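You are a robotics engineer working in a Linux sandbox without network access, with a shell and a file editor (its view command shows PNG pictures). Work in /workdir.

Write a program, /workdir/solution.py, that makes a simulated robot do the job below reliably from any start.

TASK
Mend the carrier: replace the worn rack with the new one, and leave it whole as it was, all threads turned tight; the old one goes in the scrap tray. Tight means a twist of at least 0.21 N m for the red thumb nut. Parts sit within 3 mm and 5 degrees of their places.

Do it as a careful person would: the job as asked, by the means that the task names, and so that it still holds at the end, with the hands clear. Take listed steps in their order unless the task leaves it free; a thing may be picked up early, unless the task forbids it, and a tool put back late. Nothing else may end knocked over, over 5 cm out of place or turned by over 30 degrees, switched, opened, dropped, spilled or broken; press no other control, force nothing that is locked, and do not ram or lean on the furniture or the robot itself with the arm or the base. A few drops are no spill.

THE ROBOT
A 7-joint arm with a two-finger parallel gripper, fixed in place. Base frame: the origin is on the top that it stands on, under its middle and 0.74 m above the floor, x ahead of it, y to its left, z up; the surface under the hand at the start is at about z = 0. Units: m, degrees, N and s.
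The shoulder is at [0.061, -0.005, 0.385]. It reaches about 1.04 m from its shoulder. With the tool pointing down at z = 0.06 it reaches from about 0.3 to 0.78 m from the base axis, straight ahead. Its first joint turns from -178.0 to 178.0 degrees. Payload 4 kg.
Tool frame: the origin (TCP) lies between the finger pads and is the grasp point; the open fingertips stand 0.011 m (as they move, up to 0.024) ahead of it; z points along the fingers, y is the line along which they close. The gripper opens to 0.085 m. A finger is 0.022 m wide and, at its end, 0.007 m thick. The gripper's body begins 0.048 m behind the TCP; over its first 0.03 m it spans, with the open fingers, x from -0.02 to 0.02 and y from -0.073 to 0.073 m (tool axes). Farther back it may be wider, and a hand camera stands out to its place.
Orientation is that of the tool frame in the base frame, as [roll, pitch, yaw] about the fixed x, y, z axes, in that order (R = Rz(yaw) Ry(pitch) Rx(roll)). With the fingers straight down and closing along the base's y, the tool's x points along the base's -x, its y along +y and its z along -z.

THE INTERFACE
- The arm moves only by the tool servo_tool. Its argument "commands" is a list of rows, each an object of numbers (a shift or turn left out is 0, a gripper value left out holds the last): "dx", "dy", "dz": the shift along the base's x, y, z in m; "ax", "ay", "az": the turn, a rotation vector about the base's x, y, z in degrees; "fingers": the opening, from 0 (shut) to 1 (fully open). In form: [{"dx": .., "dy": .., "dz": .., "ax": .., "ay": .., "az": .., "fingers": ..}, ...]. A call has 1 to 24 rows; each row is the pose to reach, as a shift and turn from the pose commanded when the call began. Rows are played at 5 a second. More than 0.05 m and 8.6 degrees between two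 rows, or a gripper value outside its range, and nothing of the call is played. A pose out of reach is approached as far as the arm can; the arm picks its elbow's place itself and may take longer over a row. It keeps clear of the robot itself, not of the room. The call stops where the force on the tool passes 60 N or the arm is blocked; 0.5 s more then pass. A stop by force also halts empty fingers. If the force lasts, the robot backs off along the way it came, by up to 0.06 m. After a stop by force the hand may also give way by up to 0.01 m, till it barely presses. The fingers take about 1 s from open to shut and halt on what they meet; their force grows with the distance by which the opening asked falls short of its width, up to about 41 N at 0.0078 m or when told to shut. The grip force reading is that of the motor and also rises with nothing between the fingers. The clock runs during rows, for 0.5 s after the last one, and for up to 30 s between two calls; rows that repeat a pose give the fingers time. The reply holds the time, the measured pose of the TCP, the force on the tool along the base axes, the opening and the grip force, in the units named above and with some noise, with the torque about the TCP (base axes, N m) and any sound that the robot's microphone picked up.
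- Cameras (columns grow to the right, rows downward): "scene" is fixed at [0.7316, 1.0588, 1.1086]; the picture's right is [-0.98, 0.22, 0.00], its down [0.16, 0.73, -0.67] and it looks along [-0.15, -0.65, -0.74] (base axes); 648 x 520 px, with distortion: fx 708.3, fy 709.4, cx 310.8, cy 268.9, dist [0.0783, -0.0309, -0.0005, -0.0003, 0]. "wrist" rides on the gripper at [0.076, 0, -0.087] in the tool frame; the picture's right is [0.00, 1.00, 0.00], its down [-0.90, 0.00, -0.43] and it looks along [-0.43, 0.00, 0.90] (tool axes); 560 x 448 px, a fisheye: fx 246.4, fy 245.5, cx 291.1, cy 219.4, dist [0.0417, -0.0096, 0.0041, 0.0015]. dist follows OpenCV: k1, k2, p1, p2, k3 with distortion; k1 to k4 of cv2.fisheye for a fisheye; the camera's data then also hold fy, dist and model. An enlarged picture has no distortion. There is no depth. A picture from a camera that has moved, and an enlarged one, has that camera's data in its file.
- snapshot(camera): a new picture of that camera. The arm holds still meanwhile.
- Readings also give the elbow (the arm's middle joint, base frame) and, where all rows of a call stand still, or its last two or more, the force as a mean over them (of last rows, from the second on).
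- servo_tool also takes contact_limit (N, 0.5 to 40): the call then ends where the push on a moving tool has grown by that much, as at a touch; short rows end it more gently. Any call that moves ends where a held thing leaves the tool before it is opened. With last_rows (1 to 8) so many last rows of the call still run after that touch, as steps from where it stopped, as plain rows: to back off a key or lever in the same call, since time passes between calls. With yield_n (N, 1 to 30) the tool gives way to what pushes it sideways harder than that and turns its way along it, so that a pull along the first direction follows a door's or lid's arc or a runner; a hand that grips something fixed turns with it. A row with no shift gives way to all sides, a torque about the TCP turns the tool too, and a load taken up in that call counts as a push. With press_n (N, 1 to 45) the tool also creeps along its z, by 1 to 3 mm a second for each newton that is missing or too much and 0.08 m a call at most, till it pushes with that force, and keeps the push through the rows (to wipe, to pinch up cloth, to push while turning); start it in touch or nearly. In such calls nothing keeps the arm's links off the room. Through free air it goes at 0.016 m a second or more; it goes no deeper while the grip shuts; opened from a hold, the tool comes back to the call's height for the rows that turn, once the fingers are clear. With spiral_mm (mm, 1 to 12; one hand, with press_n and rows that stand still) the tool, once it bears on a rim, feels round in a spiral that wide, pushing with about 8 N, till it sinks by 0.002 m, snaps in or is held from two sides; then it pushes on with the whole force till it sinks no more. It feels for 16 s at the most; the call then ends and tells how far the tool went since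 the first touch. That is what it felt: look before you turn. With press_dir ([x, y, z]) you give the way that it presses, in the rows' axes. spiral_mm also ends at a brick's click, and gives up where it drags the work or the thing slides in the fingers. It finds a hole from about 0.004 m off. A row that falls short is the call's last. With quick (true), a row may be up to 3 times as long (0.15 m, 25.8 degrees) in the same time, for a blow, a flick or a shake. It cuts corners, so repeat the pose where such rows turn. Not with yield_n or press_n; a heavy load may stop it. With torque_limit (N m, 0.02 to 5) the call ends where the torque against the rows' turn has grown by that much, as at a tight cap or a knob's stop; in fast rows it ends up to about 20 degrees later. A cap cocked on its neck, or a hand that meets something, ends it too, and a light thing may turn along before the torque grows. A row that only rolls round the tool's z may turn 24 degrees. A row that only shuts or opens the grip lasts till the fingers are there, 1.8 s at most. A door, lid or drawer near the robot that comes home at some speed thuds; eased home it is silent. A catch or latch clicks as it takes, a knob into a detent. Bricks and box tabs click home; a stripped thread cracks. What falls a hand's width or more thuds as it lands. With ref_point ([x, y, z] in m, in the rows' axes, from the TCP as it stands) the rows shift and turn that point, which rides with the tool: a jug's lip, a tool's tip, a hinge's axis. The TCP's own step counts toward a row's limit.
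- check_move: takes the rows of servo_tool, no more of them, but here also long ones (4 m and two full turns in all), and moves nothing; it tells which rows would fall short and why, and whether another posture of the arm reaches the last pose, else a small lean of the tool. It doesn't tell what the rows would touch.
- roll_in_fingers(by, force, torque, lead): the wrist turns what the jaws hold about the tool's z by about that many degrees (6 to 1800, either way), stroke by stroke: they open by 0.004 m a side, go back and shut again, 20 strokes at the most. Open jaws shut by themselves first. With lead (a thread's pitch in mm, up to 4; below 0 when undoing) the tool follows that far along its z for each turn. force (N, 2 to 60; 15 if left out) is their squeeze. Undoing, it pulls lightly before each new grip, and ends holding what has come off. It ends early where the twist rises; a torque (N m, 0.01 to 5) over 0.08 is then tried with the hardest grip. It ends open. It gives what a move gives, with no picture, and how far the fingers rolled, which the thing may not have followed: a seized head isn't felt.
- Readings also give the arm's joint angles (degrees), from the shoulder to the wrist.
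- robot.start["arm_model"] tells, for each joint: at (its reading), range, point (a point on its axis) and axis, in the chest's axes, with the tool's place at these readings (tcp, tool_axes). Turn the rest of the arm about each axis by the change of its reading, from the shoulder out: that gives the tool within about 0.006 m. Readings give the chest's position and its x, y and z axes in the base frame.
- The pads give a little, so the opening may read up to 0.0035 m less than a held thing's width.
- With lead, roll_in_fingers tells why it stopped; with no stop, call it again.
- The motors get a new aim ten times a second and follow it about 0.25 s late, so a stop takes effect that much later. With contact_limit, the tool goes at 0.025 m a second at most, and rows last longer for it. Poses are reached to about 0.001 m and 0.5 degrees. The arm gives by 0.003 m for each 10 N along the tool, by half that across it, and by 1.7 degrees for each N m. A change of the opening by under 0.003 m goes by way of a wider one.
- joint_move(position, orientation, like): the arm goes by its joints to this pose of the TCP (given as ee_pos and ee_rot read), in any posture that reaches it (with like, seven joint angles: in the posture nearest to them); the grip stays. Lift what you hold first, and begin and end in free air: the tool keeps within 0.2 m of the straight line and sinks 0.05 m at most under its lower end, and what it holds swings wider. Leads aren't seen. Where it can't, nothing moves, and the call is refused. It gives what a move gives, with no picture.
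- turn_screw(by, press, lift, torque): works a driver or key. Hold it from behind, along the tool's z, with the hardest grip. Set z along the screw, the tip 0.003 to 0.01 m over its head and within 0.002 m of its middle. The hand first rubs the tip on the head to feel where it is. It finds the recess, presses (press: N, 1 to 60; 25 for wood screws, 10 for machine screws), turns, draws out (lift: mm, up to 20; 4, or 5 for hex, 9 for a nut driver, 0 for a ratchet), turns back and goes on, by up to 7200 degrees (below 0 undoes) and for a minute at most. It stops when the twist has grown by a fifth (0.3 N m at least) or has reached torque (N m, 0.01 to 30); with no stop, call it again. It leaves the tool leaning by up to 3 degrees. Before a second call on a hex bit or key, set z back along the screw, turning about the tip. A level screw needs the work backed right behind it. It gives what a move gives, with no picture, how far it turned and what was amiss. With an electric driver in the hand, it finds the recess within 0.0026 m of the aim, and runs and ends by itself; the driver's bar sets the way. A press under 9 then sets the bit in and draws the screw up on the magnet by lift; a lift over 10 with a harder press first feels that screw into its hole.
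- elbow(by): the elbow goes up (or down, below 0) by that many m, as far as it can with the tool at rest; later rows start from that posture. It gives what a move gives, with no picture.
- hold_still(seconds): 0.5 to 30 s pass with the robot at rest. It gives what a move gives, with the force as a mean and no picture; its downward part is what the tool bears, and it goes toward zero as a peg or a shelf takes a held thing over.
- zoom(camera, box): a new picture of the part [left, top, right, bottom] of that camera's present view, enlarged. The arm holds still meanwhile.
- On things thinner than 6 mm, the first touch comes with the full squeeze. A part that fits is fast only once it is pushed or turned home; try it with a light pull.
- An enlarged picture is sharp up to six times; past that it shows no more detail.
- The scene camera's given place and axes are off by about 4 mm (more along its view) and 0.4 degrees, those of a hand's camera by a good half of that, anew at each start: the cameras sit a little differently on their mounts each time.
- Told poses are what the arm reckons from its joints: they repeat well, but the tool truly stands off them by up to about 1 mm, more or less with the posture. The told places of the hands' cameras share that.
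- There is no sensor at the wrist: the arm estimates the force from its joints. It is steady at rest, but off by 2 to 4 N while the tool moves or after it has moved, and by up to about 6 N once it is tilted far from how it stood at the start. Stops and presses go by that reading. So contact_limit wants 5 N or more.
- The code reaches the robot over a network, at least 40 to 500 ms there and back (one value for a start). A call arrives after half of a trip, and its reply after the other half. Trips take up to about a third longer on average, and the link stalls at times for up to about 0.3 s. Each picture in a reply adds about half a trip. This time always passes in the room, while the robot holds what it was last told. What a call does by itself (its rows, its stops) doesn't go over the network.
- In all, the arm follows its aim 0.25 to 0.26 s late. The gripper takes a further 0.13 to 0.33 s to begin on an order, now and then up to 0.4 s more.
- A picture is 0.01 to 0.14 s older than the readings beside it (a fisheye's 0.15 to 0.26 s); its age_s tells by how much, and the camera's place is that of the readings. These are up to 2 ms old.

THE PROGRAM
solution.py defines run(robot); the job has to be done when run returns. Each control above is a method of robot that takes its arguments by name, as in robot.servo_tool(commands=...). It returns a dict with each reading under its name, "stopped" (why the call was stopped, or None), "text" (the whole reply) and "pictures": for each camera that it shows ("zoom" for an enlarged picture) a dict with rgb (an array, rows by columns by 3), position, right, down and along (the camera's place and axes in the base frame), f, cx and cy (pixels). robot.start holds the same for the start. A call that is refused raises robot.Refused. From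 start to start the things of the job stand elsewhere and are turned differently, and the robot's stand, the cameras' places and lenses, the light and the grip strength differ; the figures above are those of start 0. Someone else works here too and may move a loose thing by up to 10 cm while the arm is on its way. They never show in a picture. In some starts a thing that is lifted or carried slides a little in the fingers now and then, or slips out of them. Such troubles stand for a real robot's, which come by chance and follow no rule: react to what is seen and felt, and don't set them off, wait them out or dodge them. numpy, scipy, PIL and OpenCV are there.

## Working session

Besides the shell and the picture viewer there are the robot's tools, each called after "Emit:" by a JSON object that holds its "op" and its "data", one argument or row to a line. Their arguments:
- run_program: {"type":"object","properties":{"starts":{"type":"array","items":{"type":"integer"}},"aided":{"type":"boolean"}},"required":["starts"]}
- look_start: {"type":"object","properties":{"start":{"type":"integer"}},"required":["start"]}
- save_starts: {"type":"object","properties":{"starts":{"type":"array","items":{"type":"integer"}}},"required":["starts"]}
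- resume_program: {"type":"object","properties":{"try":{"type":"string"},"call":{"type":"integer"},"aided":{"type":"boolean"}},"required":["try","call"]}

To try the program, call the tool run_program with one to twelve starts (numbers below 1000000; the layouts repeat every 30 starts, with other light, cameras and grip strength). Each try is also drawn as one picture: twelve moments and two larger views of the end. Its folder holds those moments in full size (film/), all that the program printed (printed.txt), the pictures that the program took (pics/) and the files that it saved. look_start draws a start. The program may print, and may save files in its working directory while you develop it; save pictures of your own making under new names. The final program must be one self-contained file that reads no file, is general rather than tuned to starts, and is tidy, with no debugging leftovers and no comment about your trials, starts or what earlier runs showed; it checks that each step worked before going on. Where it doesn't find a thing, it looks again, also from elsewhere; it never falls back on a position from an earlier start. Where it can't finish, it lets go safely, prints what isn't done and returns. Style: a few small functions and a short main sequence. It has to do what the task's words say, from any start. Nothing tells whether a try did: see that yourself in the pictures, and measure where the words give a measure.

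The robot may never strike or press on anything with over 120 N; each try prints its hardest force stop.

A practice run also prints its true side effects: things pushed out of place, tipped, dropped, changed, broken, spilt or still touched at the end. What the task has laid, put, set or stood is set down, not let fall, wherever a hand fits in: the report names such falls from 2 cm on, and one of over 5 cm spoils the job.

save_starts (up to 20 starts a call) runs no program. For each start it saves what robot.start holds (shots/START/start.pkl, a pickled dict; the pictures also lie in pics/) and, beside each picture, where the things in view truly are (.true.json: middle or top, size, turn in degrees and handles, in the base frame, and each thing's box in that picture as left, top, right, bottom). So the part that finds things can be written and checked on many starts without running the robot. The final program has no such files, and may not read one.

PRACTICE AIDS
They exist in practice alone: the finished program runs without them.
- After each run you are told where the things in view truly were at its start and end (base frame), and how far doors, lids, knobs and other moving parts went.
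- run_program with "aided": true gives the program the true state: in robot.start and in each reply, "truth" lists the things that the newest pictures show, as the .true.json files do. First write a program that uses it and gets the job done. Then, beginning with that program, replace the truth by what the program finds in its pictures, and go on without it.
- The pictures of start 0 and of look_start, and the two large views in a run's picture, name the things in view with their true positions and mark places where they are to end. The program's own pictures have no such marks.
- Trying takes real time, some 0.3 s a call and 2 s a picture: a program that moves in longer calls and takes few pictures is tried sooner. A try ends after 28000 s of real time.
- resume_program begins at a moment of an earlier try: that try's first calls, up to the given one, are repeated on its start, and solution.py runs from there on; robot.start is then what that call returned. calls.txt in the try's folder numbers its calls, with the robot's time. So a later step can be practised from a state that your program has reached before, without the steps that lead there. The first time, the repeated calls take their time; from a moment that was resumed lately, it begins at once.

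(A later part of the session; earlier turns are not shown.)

View /workdir/dev/m0.png

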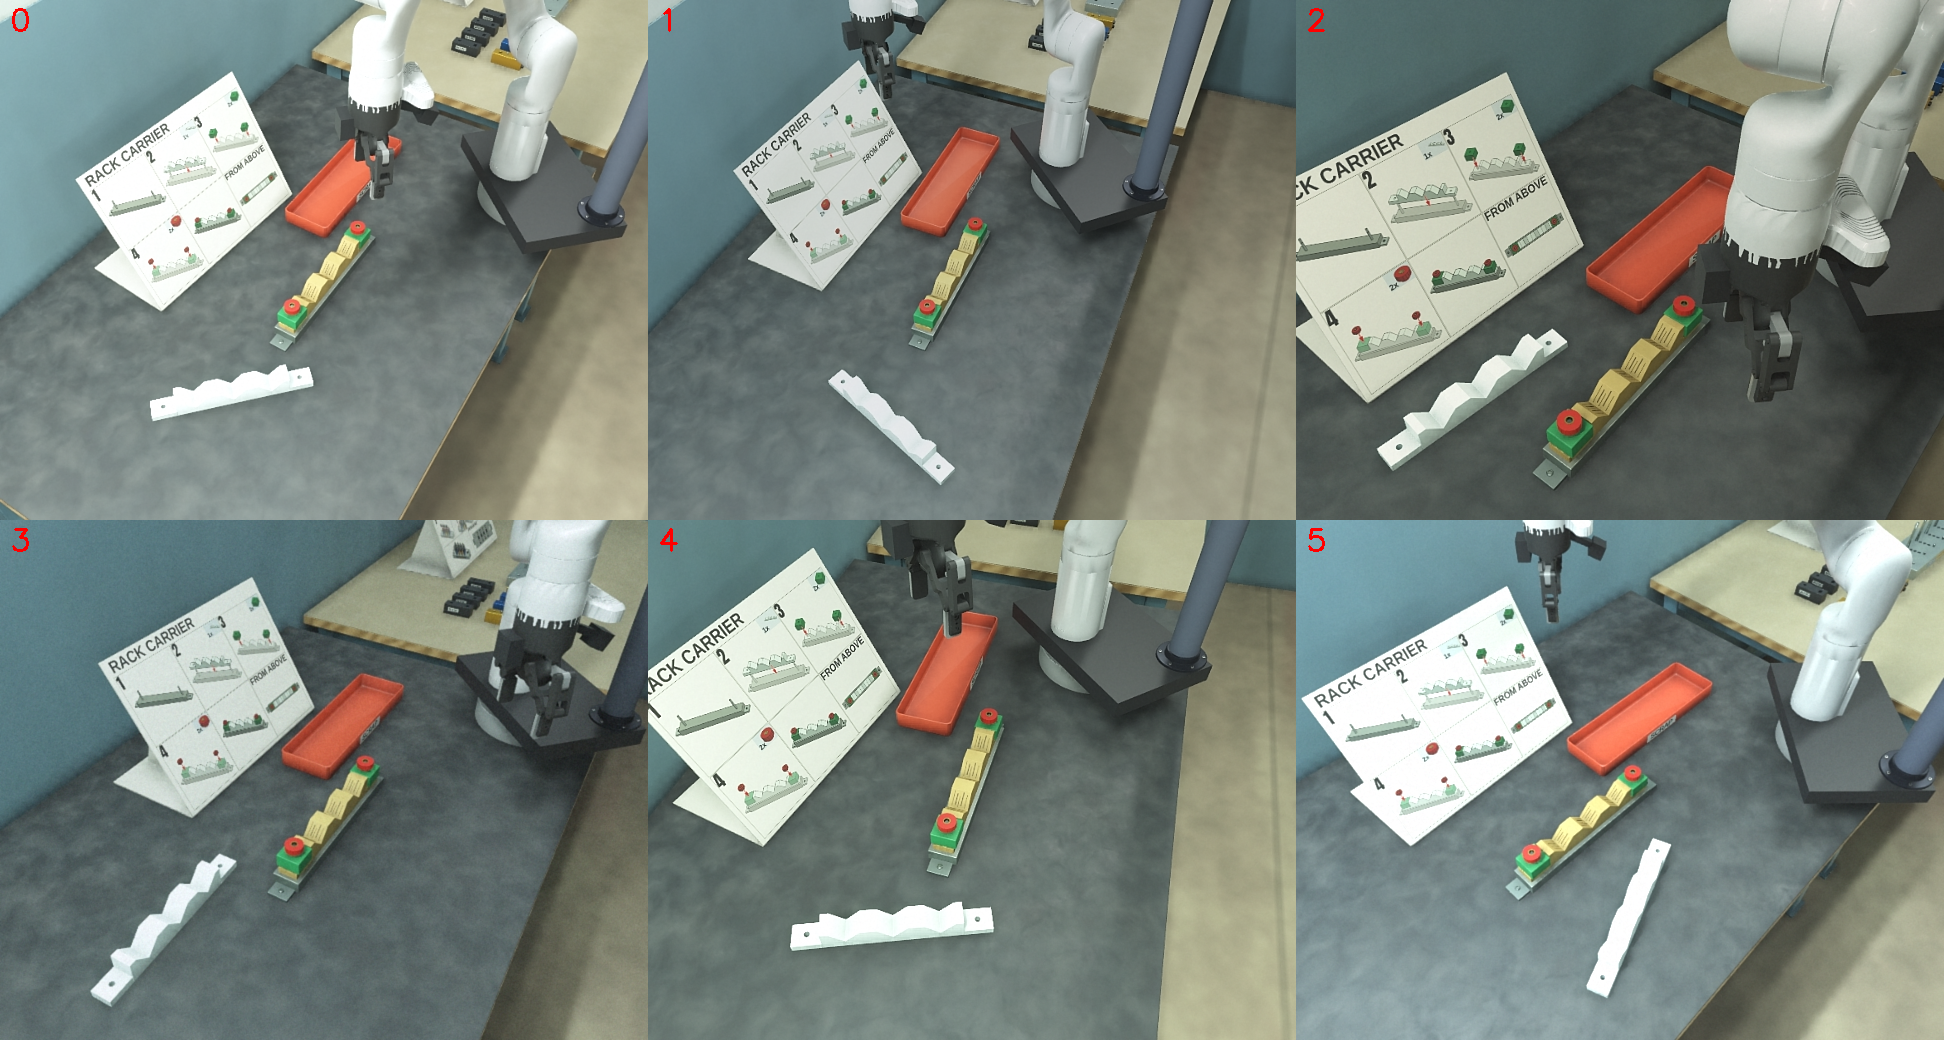

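View /workdir/dev/m6.png

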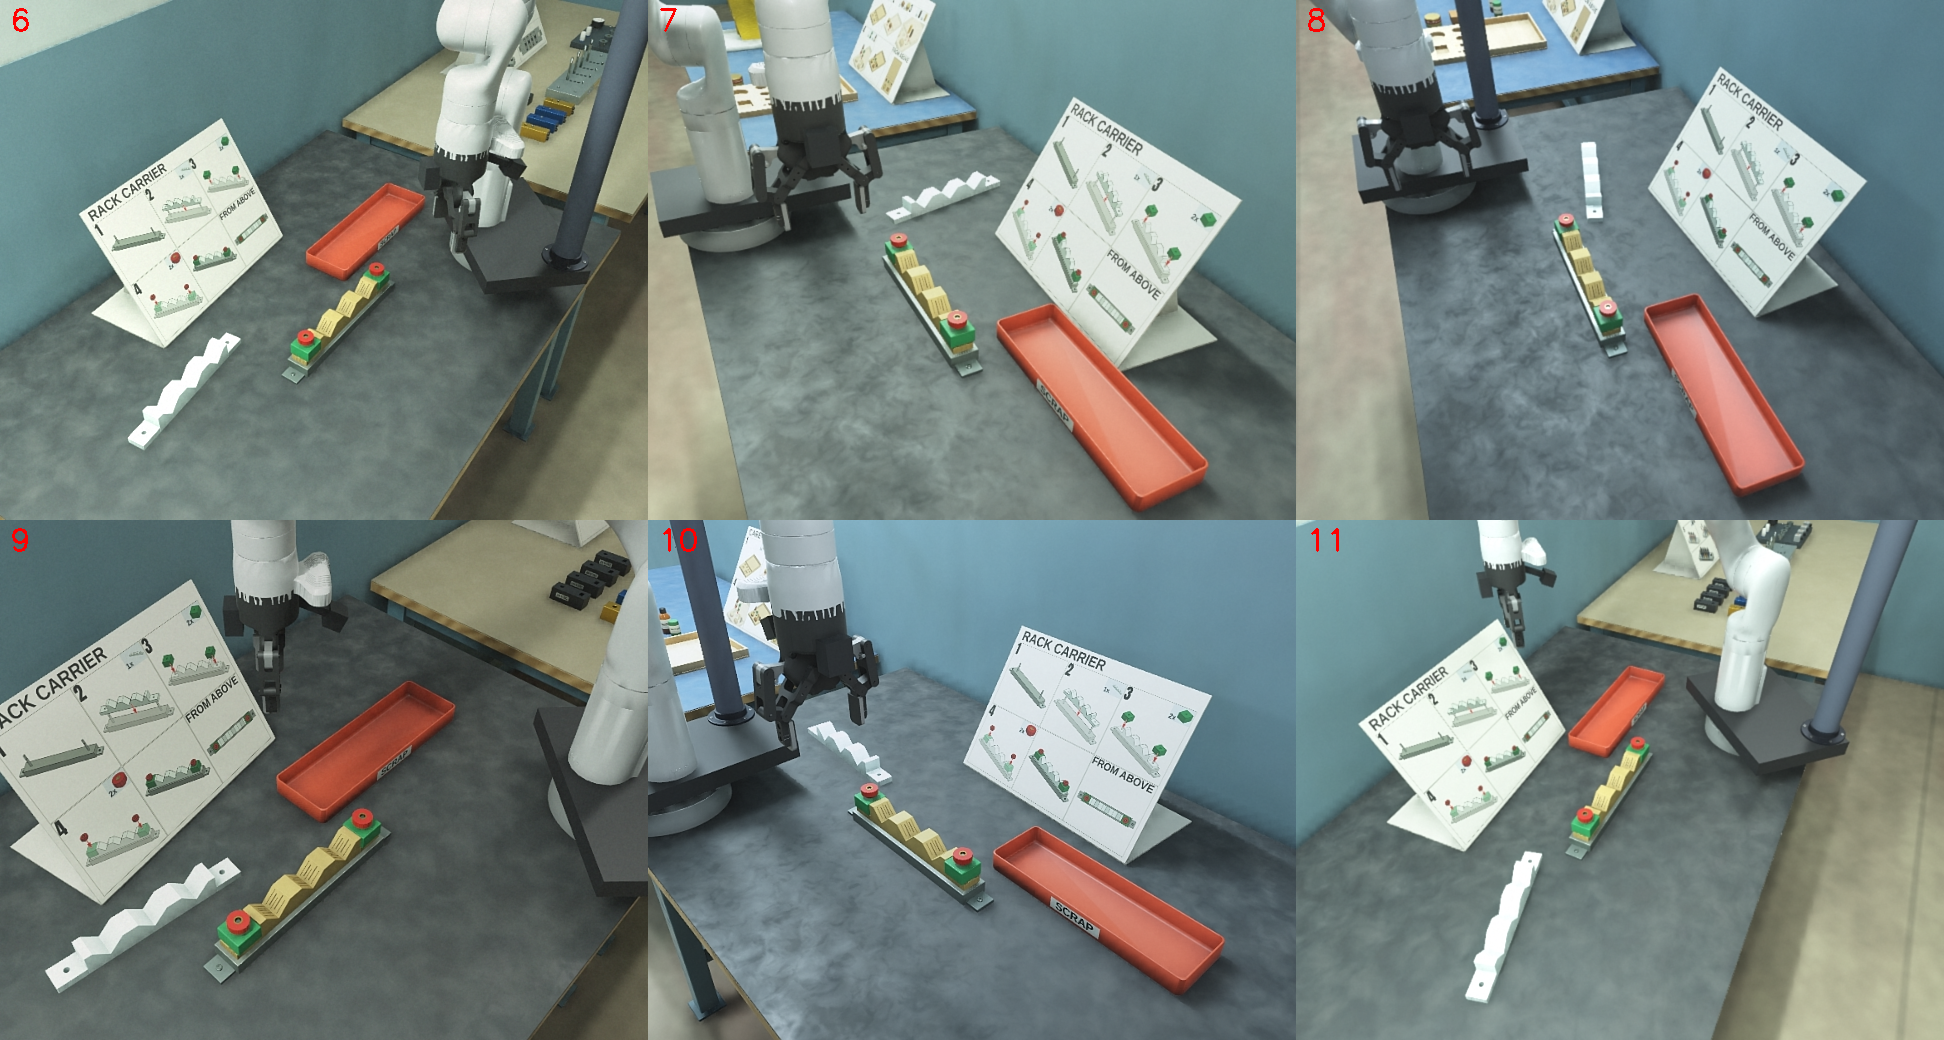

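View /workdir/dev/m18.png

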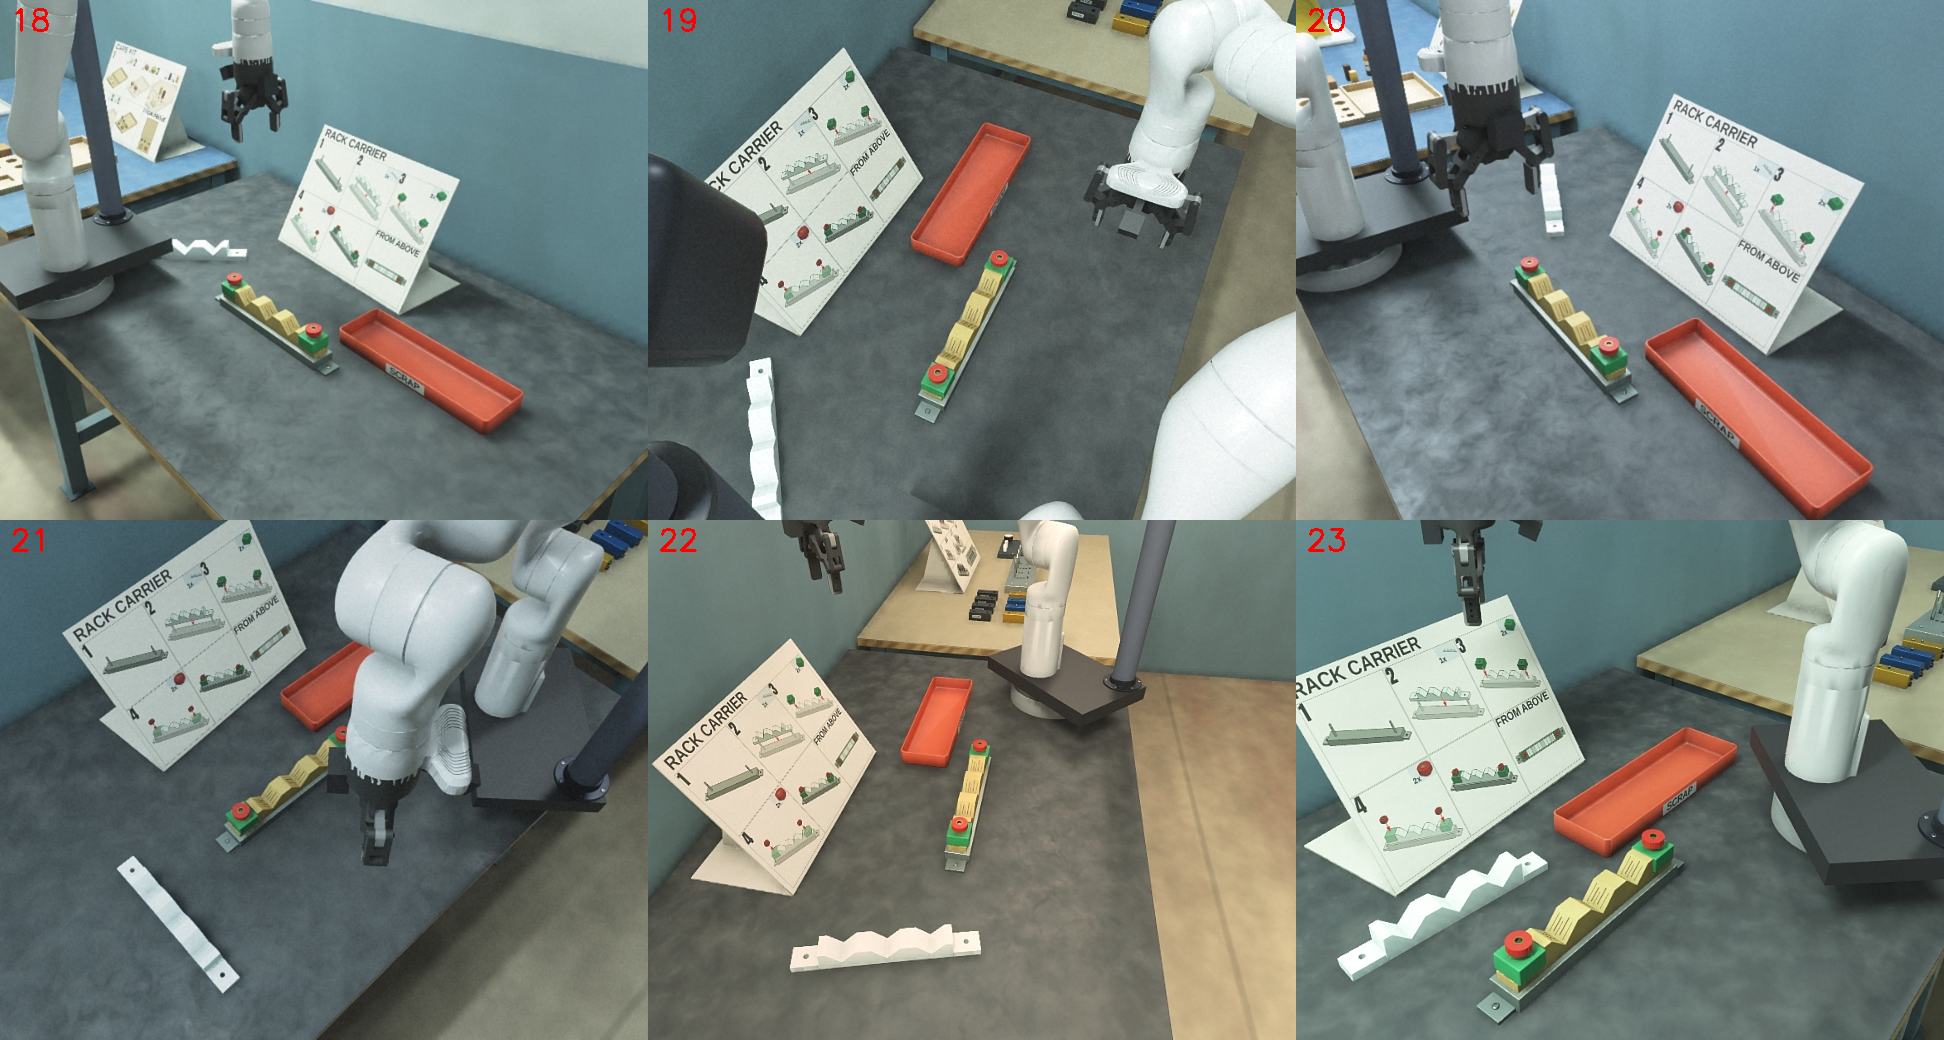

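View /workdir/dev/w6.png

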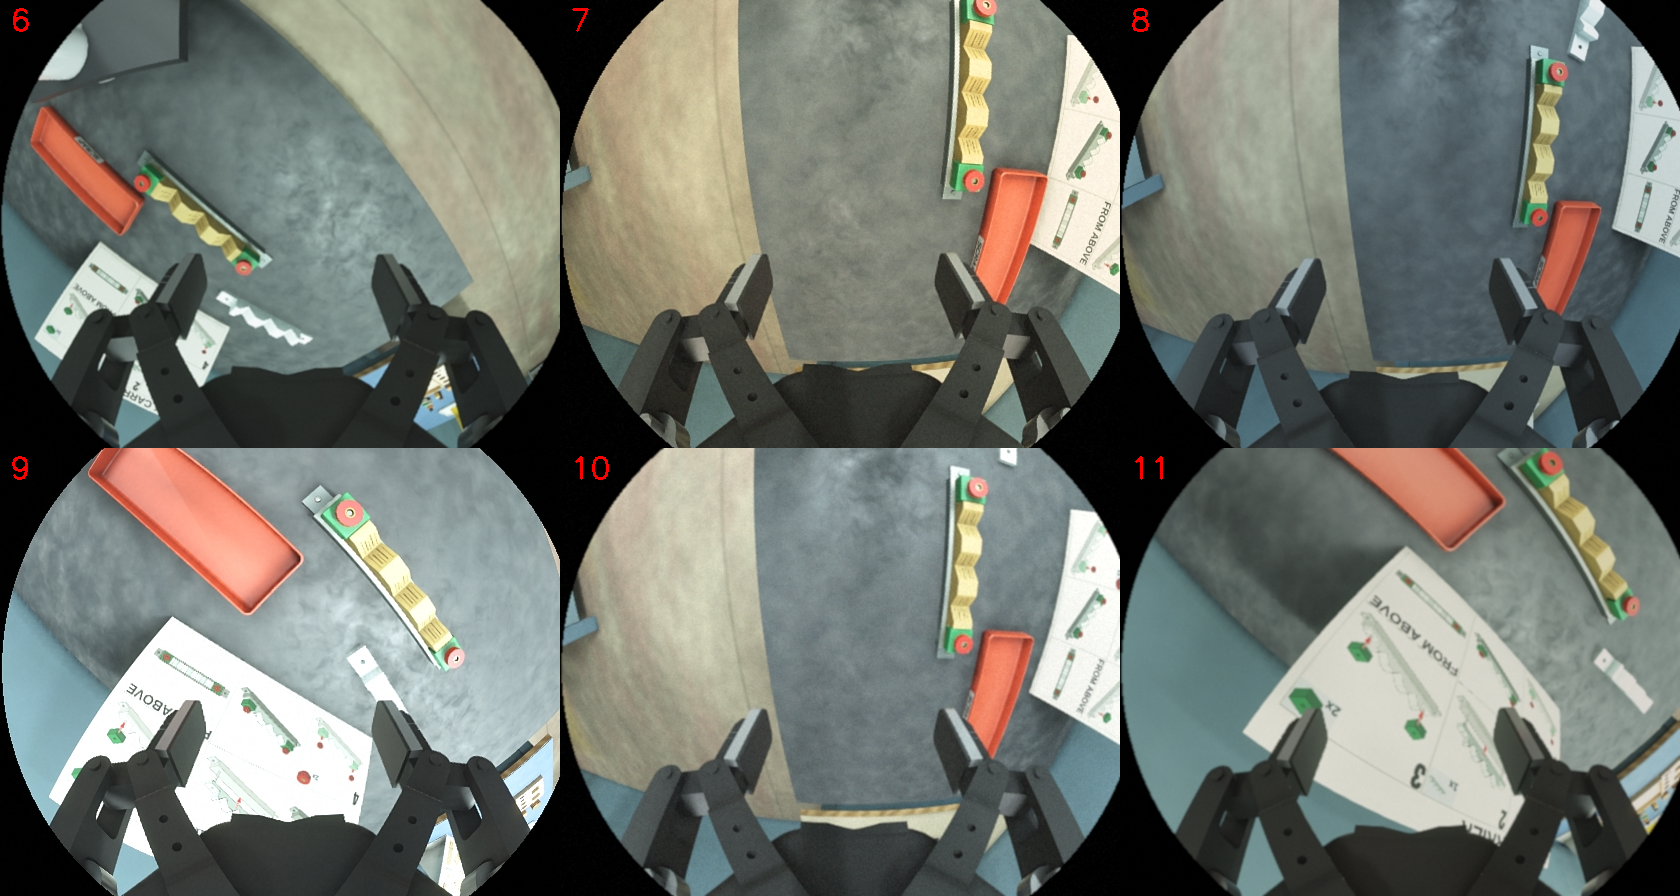

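```bash
cd /workdir; cat > solution.py <<'E'
import numpy as np, pickle
from PIL import Image
def run(robot):
    print(robot.start.keys())
    print(robot.start['truth'])
    for i,box in enumerate([[0,70,300,400],[0,150,130,280],[100,120,230,250],[190,80,300,200],[20,260,150,390],[110,220,240,350],[200,180,300,280],[160,380,280,500],[300,260,400,360],[30,380,150,480],[170,300,290,400]]):
        r=robot.zoom(camera='scene',box=box)
        print({k:(v if k!='rgb' else v.shape) for k,v in r['pictures']['zoom'].items()})
    print(r['text'])
    print(r.keys())
E
```

```text
(no output)
```

Emit:
{"op": "run_program", "data": {
  "starts": [23],
  "aided": true
}}

```text
start 23: the program ran to its end; ended at 5 s after 11 calls; force stops 0; side effects: none; picture: runs/003_start23/film.png
truly, at the start (base frame, m): rack middle [0.576, 0.15, 0.018], turned 38.0 degrees; green end block middle [0.486, 0.281, 0.046], turned -135.0 degrees; green end block middle [0.313, 0.108, 0.046], turned -135.0 degrees; red thumb nut middle [0.486, 0.281, 0.066], turned -135.0 degrees; red thumb nut middle [0.313, 0.108, 0.066], turned -135.0 degrees; worn rack middle [0.4, 0.194, 0.04], turned -135.0 degrees; mend scrap top [0.283, -0.099, 0.004], turned -135.0 degrees; leaflet middle [0.591, -0.11, 0.133], turned -130.0 degrees; scrap tray middle [0.283, -0.099, 0.018], turned -135.0 degrees
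truly, at the end (base frame, m): rack middle [0.576, 0.15, 0.018], turned 38.0 degrees; green end block middle [0.486, 0.281, 0.046], turned -135.0 degrees; green end block middle [0.313, 0.108, 0.046], turned -135.0 degrees; red thumb nut middle [0.486, 0.281, 0.066], turned -135.0 degrees; red thumb nut middle [0.313, 0.108, 0.066], turned -135.0 degrees; worn rack middle [0.4, 0.194, 0.04], turned -135.0 degrees; mend scrap top [0.283, -0.099, 0.004], turned -135.0 degrees; leaflet middle [0.591, -0.11, 0.133], turned -130.0 degrees; scrap tray middle [0.283, -0.099, 0.018], turned -135.0 degrees
age_s': 0.132, 'rgb': (520, 648, 3)}
{'position': array([0.4461, 0.8441, 0.6318]), 'right': array([-0.9961,  0.0886,  0.    ]), 'down': array([ 0.0481,  0.541 , -0.8396]), 'along': array([-0.0744, -0.8363, -0.5432]), 'f': 2847.8, 'cx': 906.5, 'cy': 594.8, 'age_s': 0.117, 'rgb': (520, 648, 3)}
{'position': array([0.4461, 0.8441, 0.6318]), 'right': array([-0.9961,  0.0886,  0.    ]), 'down': array([ 0.0481,  0.541 , -0.8396]), 'along': array([-0.0744, -0.8363, -0.5432]), 'f': 3095.5, 'cx': 610.5, 'cy': 819.4, 'age_s': 0.115, 'rgb': (520, 648, 3)}
{'position': array([0.4461, 0.8441, 0.6318]), 'right': array([-0.9961,  0.0886,  0.    ]), 'down': array([ 0.0481,  0.541 , -0.8396]), 'along': array([-0.0744, -0.8363, -0.5432]), 'f': 2851.4, 'cx': 1223.7, 'cy': 35.5, 'age_s': 0.103, 'rgb': (520, 648, 3)}
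{'position': array([0.4461, 0.8441, 0.6318]), 'right': array([-0.9961,  0.0886,  0.    ]), 'down': array([ 0.0481,  0.541 , -0.8396]), 'along': array([-0.0744, -0.8363, -0.5432]), 'f': 2840.5, 'cx': 865.6, 'cy': 195.3, 'age_s': 0.111, 'rgb': (520, 648, 3)}
{'position': array([0.4461, 0.8441, 0.6318]), 'right': array([-0.9961,  0.0886,  0.    ]), 'down': array([ 0.0481,  0.541 , -0.8396]), 'along': array([-0.0744, -0.8363, -0.5432]), 'f': 3691.4, 'cx': 640.0, 'cy': 461.8, 'age_s': 0.129, 'rgb': (520, 648, 3)}
{'position': array([0.4461, 0.8441, 0.6318]), 'right': array([-0.9961,  0.0886,  0.    ]), 'down': array([ 0.0481,  0.541 , -0.8396]), 'along': array([-0.0744, -0.8363, -0.5432]), 'f': 3104.1, 'cx': 719.5, 'cy': -483.9, 'age_s': 0.128, 'rgb': (520, 648, 3)}
{'position': array([0.4461, 0.8441, 0.6318]), 'right': array([-0.9961,  0.0886,  0.    ]), 'down': array([ 0.0481,  0.541 , -0.8396]), 'along': array([-0.0744, -0.8363, -0.5432]), 'f': 3691.4, 'cx': 119.7, 'cy': 46.0, 'age_s': 0.132, 'rgb': (520, 648, 3)}
{'position': array([0.4461, 0.8441, 0.6318]), 'right': array([-0.9961,  0.0886,  0.    ]), 'down': array([ 0.0481,  0.541 , -0.8396]), 'along': array([-0.0744, -0.8363, -0.5432]), 'f': 3713.0, 'cx': 1467.4, 'cy': -574.5, 'age_s': 0.117, 'rgb': (520, 648, 3)}
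{'position': array([0.4461, 0.8441, 0.6318]), 'right': array([-0.9961,  0.0886,  0.    ]), 'down': array([ 0.0481,  0.541 , -0.8396]), 'along': array([-0.0744, -0.8363, -0.5432]), 'f': 3694.5, 'cx': 744.1, 'cy': -161.5, 'age_s': 0.125, 'rgb': (520, 648, 3)}
5.22 times; it has an f, cx and cy of its own
dict_keys(['stopped', 'text', '5.22 times; it has an f, cx and cy of its own', 'truth', 'pictures'])
```

```bash
cd /workdir; ls runs/* runs/*/*; cat runs/003_start23/calls.txt; head -c 1500 runs/003_start23/printed.txt; cat > dev/mont.py <<'E'
import sys,cv2,numpy as np
out=sys.argv[1]; n=int(sys.argv[2]); fs=sys.argv[3:]
ims=[cv2.imread(f) for f in fs]
h,w=ims[0].shape[:2]
import os
sc=float(os.environ.get('SC',1))
h=int(h*sc);w=int(w*sc)
ims=[cv2.resize(i,(w,h),interpolation=cv2.INTER_AREA) for i in ims]
for i,f in zip(ims,fs): cv2.putText(i,'/'.join(f.split('/')[-3::2])[-34:],(4,14),0,0.45,(0,255,255),1)
while len(ims)%n: ims.append(np.zeros_like(ims[0]))
cv2.imwrite(out,np.vstack([np.hstack(ims[k:k+n]) for k in range(0,len(ims),n)]))
E
python3 dev/mont.py dev/a.png 3 $(ls runs/003_start23/pics/*zoom*.png | tail -n +2 | head -9)
```

```text
runs/003_start23/calls.txt
runs/003_start23/film.png
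runs/003_start23/printed.txt
runs/003_start23/solution.py

runs/003_start23:
calls.txt
film
film.png
pics
printed.txt
solution.py

runs/003_start23/film:
00_0s.png
01_0s.png
02_0s.png
03_0s.png
04_0s.png
05_0s.png
06_5s.png
07_5s.png
08_5s.png
09_5s.png
10_5s.png
11_5s.png

runs/003_start23/pics:
000_scene.json
000_scene.png
000_wrist.json
000_wrist.png
001_zoom.json
001_zoom.png
002_zoom.json
002_zoom.png
003_zoom.json
003_zoom.png
004_zoom.json
004_zoom.png
005_zoom.json
005_zoom.png
006_zoom.json
006_zoom.png
007_zoom.json
007_zoom.png
008_zoom.json
008_zoom.png
009_zoom.json
009_zoom.png
010_zoom.json
010_zoom.png
011_zoom.json
011_zoom.png
1 0.2 s zoom
2 0.6 s zoom
3 1.1 s zoom
4 1.5 s zoom
5 1.9 s zoom
6 2.4 s zoom
7 2.8 s zoom
8 3.2 s zoom
9 3.7 s zoom
10 4.2 s zoom
11 4.6 s zoom
dict_keys(['stopped', 'text', 'time', 'ee_pos', 'ee_rot', 'ft_force', 'torque', 'opening', 'finger_force', 'joint angles', 'elbow', 'chest position', 'chest axes', 'truth', 'pictures', 'arm_model'])
[{'name': 'rack', 'centre': [0.576, 0.15, 0.018], 'size': [0.288, 0.034, 0.036], 'yaw': 38.0, 'tilt': 0, 'foot_top_z': [0.0, 0.036]}, {'name': 'green end block', 'centre': [0.486, 0.281, 0.046], 'size': [0.042, 0.042, 0.024], 'yaw': -135.0, 'tilt': 0, 'foot_top_z': [0.034, 0.058]}, {'name': 'green end block', 'centre': [0.313, 0.108, 0.046], 'size': [0.042, 0.042, 0.024], 'yaw': -135.0, 'tilt': 0, 'foot_top_z': [0.034, 0.058]}, {'name': 'red thumb nut', 'centre': [0.486, 0.281, 0.066], 'size': [0.03, 0.03, 0.016], 'yaw': -135.0, 'tilt': 0, 'foot_top_z': [0.058, 0.074]}, {'name': 'red thumb nut', 'centre': [0.313, 0.108, 0.066], 'size': [0.03, 0.03, 0.016], 'yaw': -135.0, 'tilt': 0, 'foot_top_z': [0.058, 0.074]}, {'name': 'worn rack', 'centre': [0.4, 0.194, 0.04], 'size': [0.288, 0.034, 0.036],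 'yaw': -135.0, 'tilt': 0, 'foot_top_z': [0.022, 0.058]}, {'name': 'mend scrap', 'top': [0.283, -0.099, 0.004], 'size': [0.344, 0.104], 'yaw': -135.0}, {'name': 'leaflet', 'centre': [0.591, -0.11, 0.133], 'size': [0.42, 0.193, 0.265], 'yaw': -130.0, 'tilt': 0, 'foot_top_z': [0.0, 0.265]}, {'name': 'scrap tray', 'centre': [0.283, -0.099, 0.018], 'size': [0.35, 0.11, 0.035], 'yaw': -135.0, 'tilt': 0, 'foot_top_z': [0.0, 0.035]}]
{'position': array([0.4461, 0.8441, 0.6318]), 'right': array([-0.9
```

View /workdir/dev/a.png

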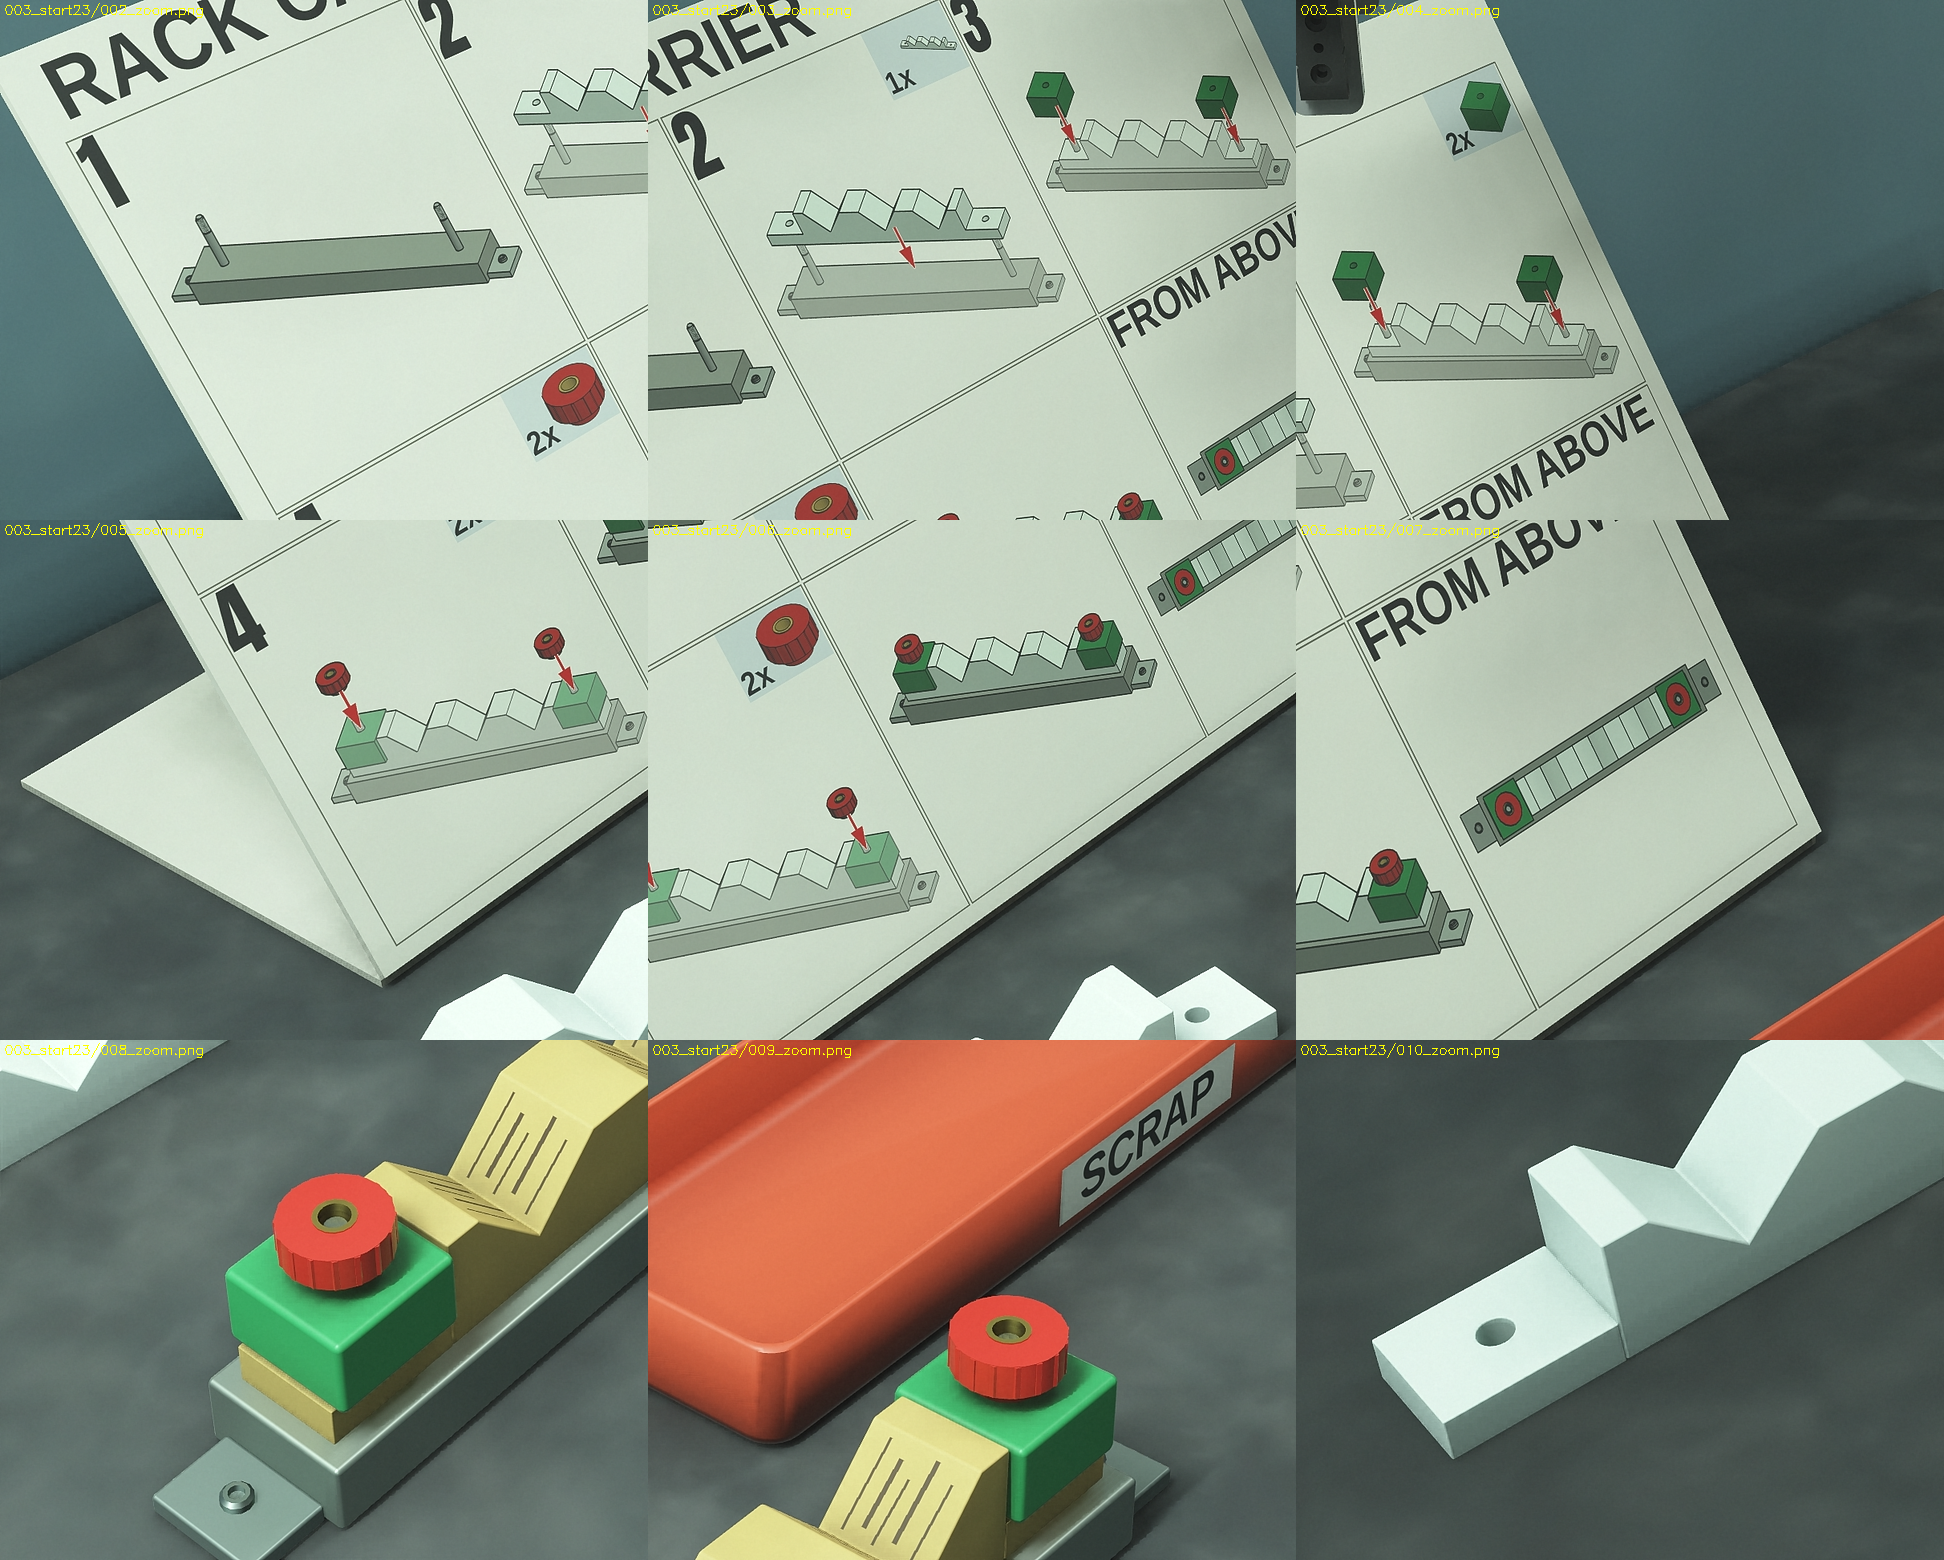

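```bash
cd /workdir; cat > dev/base.py <<'E'
import numpy as np, pickle, cv2
from scipy.spatial.transform import Rotation as Rot
np.set_printoptions(precision=4,suppress=True,linewidth=160)
def down(psi):
    c,s=np.cos(np.radians(psi)),np.sin(np.radians(psi))
    return np.array([[c,s,0],[s,-c,0],[0,0,-1.]])
class Arm:
    def __init__(s,robot):
        s.r=robot; s.last=robot.start
    def take(s,r,tag=''):
        if 'ee_pos' in r: s.last=r
        if tag: print('##',tag,r['text'].replace('\n',' | '))
        return r
    @property
    def p(s): return np.array(s.last['ee_pos'])
    @property
    def R(s): return Rot.from_euler('xyz',s.last['ee_rot'],degrees=True).as_matrix()
    def rows(s,p,R=None,step=0.04,turn=8,fingers=None):
        d=np.array(p)-s.p
        a=np.zeros(3) if R is None else Rot.from_matrix(R@s.R.T).as_rotvec(degrees=True)
        n=max(1,int(np.ceil(max(np.linalg.norm(d)/step,np.linalg.norm(a)/turn))))
        return d,a,n
    def go(s,p,R=None,step=0.04,turn=8,fingers=None,tag='',hold=0,**kw):
        while True:
            d,a,n=s.rows(p,R,step,turn)
            m=min(n,24-hold)
            rows=[dict(zip(['dx','dy','dz','ax','ay','az'],map(float,np.r_[d,a]*(i+1)/n))) for i in range(m)]
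            rows+= [dict(rows[-1]) for _ in range(hold)]
            if fingers is not None: rows[0]['fingers']=fingers
            r=s.take(s.r.servo_tool(commands=rows,**kw),tag)
            if m==n or r['stopped']: return r
    def grip(s,w,tag=''):
        return s.take(s.r.servo_tool(commands=[{'fingers':float(np.clip(w/0.085,0,1))}]),tag)
def truth(r,name):
    return [t for t in r['truth'] if t['name']==name]
E
cat dev/base.py > solution.py; cat >> solution.py <<'E'
def run(robot):
    A=Arm(robot)
    nuts=[np.array(t['centre']) for t in truth(robot.start,'red thumb nut')]
    n=nuts[0]
    r=A.go([n[0],n[1],0.25],down(180),tag='over')
    print(r.keys(), r.get('pictures',{}).keys())
    for psi in [180,225,270,315,360]:
        A.go([n[0],n[1],0.11],down(psi),tag=f'psi{psi}')
        r=robot.snapshot(camera='wrist')
        print(r.keys()); print({k:v for k,v in r['pictures']['wrist'].items() if k!='rgb'})
        r=robot.zoom(camera='wrist',box=[231,180,351,276])
        print({k:v for k,v in r['pictures']['zoom'].items() if k!='rgb'})
    A.go([n[0],n[1],0.11],down(225),tag=f'psi')
    A.grip(0.05,'g')
    A.go([n[0],n[1],0.078],down(225),tag=f'down',step=0.01)
    robot.snapshot(camera='wrist')
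    robot.snapshot(camera='scene')
    A.take(robot.roll_in_fingers(by=-360,lead=-1.25),'roll')
    robot.snapshot(camera='wrist')
    robot.snapshot(camera='scene')
E
```

```text
(no output)
```

Emit:
{"op": "run_program", "data": {
  "starts": [23],
  "aided": true
}}

```text
start 23: the program ran to its end; ended at 31 s after 24 calls; force stops 0; side effects: mend nut1 is still touched; picture: runs/004_start23/film.png
truly, at the start (base frame, m): rack middle [0.576, 0.15, 0.018], turned 38.0 degrees; green end block middle [0.486, 0.281, 0.046], turned -135.0 degrees; green end block middle [0.313, 0.108, 0.046], turned -135.0 degrees; red thumb nut middle [0.486, 0.281, 0.066], turned -135.0 degrees; red thumb nut middle [0.313, 0.108, 0.066], turned -135.0 degrees; worn rack middle [0.4, 0.194, 0.04], turned -135.0 degrees; mend scrap top [0.283, -0.099, 0.004], turned -135.0 degrees; leaflet middle [0.591, -0.11, 0.133], turned -130.0 degrees; scrap tray middle [0.283, -0.099, 0.018], turned -135.0 degrees
truly, at the end (base frame, m): rack middle [0.576, 0.15, 0.018], turned 38.0 degrees; green end block middle [0.486, 0.281, 0.046], turned -135.0 degrees; green end block middle [0.313, 0.108, 0.046], turned -135.0 degrees; red thumb nut middle [0.486, 0.281, 0.066], turned -135.0 degrees; red thumb nut middle [0.313, 0.108, 0.066], turned -135.0 degrees; worn rack middle [0.4, 0.194, 0.04], turned -135.0 degrees; mend scrap top [0.283, -0.099, 0.004], turned -135.0 degrees; leaflet middle [0.591, -0.11, 0.133], turned -130.0 degrees; scrap tray middle [0.283, -0.099, 0.018], turned -135.0 degrees
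0], [0.0, 0.0, 1.0]]
dict_keys(['stopped', 'text', 'taken', 'truth', 'pictures'])
{'position': array([0.5621, 0.2803, 0.1962]), 'right': array([-0.0013, -1.    , -0.0003]), 'down': array([-0.9033,  0.0011,  0.4291]), 'along': array([-0.4291,  0.0009, -0.9033]), 'f': 246.4, 'cx': 291.1, 'cy': 219.4, 'fy': 245.5, 'dist': array([ 0.0417, -0.0096,  0.0041,  0.0015]), 'model': 'fisheye', 'age_s': 0.163}
{'position': array([0.5621, 0.2803, 0.1962]), 'right': array([-0.0021, -1.    , -0.0005]), 'down': array([-0.9033,  0.0017,  0.429 ]), 'along': array([-0.429 ,  0.0013, -0.9033]), 'f': 1111.7, 'cx': 280.4, 'cy': 238.8, 'age_s': 0.181}
## psi time: 23.1 | ee_pos: [0.4856, 0.2811, 0.1104] | ee_rot: [-179.7, 0.3, -135.3] | ft_force: [0.0, -0.9, 0.1] | torque: [0.13, 0.05, 0.11] | opening: 0.0853 | finger_force: 0.1 | joint angles: [62.1, 57.2, 49.7, 94.8, -52.4, 53.6, -127.5] | elbow: [0.234, 0.3112, 0.6088] | joints allow a turn about the tool's z of: [60.0, -360.0] | chest position: [0.0003, 0.0002, 0.3848] | chest axes: [[1.0, 0.0, 0.0], [0.0, 1.0, 0.0], [0.0, 0.0, 1.0]]
## g time: 24.7 | ee_pos: [0.4858, 0.2812, 0.1103] | ee_rot: [-179.7, 0.3, -135.2] | ft_force: [0.2, -0.9, -0.1] | mean force: [0.36, -0.94, -0.26] | torque: [0.11, 0.02, 0.11] | opening: 0.0505 | finger_force: 0.1 | joint angles: [62.0, 57.2, 49.6, 94.7, -52.4, 53.6, -127.4] | elbow: [0.234, 0.3112, 0.6088] | joints allow a turn about the tool's z of: [60.0, -360.0] | chest position: [0.0003, 0.0002, 0.3848] | chest axes: [[1.0, 0.0, 0.0], [0.0, 1.0, 0.0], [0.0, 0.0, 1.0]]
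## down time: 26.4 | ee_pos: [0.4859, 0.2814, 0.0782] | ee_rot: [179.9, -0.1, -135.2] | ft_force: [1.3, -0.3, -0.1] | torque: [-0.01, 0.24, 0.12] | opening: 0.0505 | finger_force: 0.1 | joint angles: [60.4, 60.3, 47.0, 94.5, -54.8, 51.2, -125.8] | elbow: [0.2481, 0.316, 0.589] | joints allow a turn about the tool's z of: [60.0, -360.0] | chest position: [0.0003, 0.0002, 0.3848] | chest axes: [[1.0, 0.0, 0.0], [0.0, 1.0, 0.0], [0.0, 0.0, 1.0]]
## roll time: 29.5 | ee_pos: [0.4869, 0.2818, 0.0819] | ee_rot: [179.8, -0.2, -135.0] | ft_force: [-0.5, -1.1, 2.2] | mean force: [0.92, -1.91, 4.17] | torque: [0.03, 0.02, 0.13] | opening: 0.0296 | finger_force: 33.9 | joint angles: [60.3, 60.1, 47.2, 94.0, -54.2, 51.9, -126.2] | elbow: [0.248, 0.315, 0.5909] | chest position: [0.0003, 0.0002, 0.3848] | chest axes: [[1.0, 0.0, 0.0], [0.0, 1.0, 0.0], [0.0, 0.0, 1.0]] | fingers rolled: 0.0 | strokes: 0 | stopped: the grip shut on nothing
```

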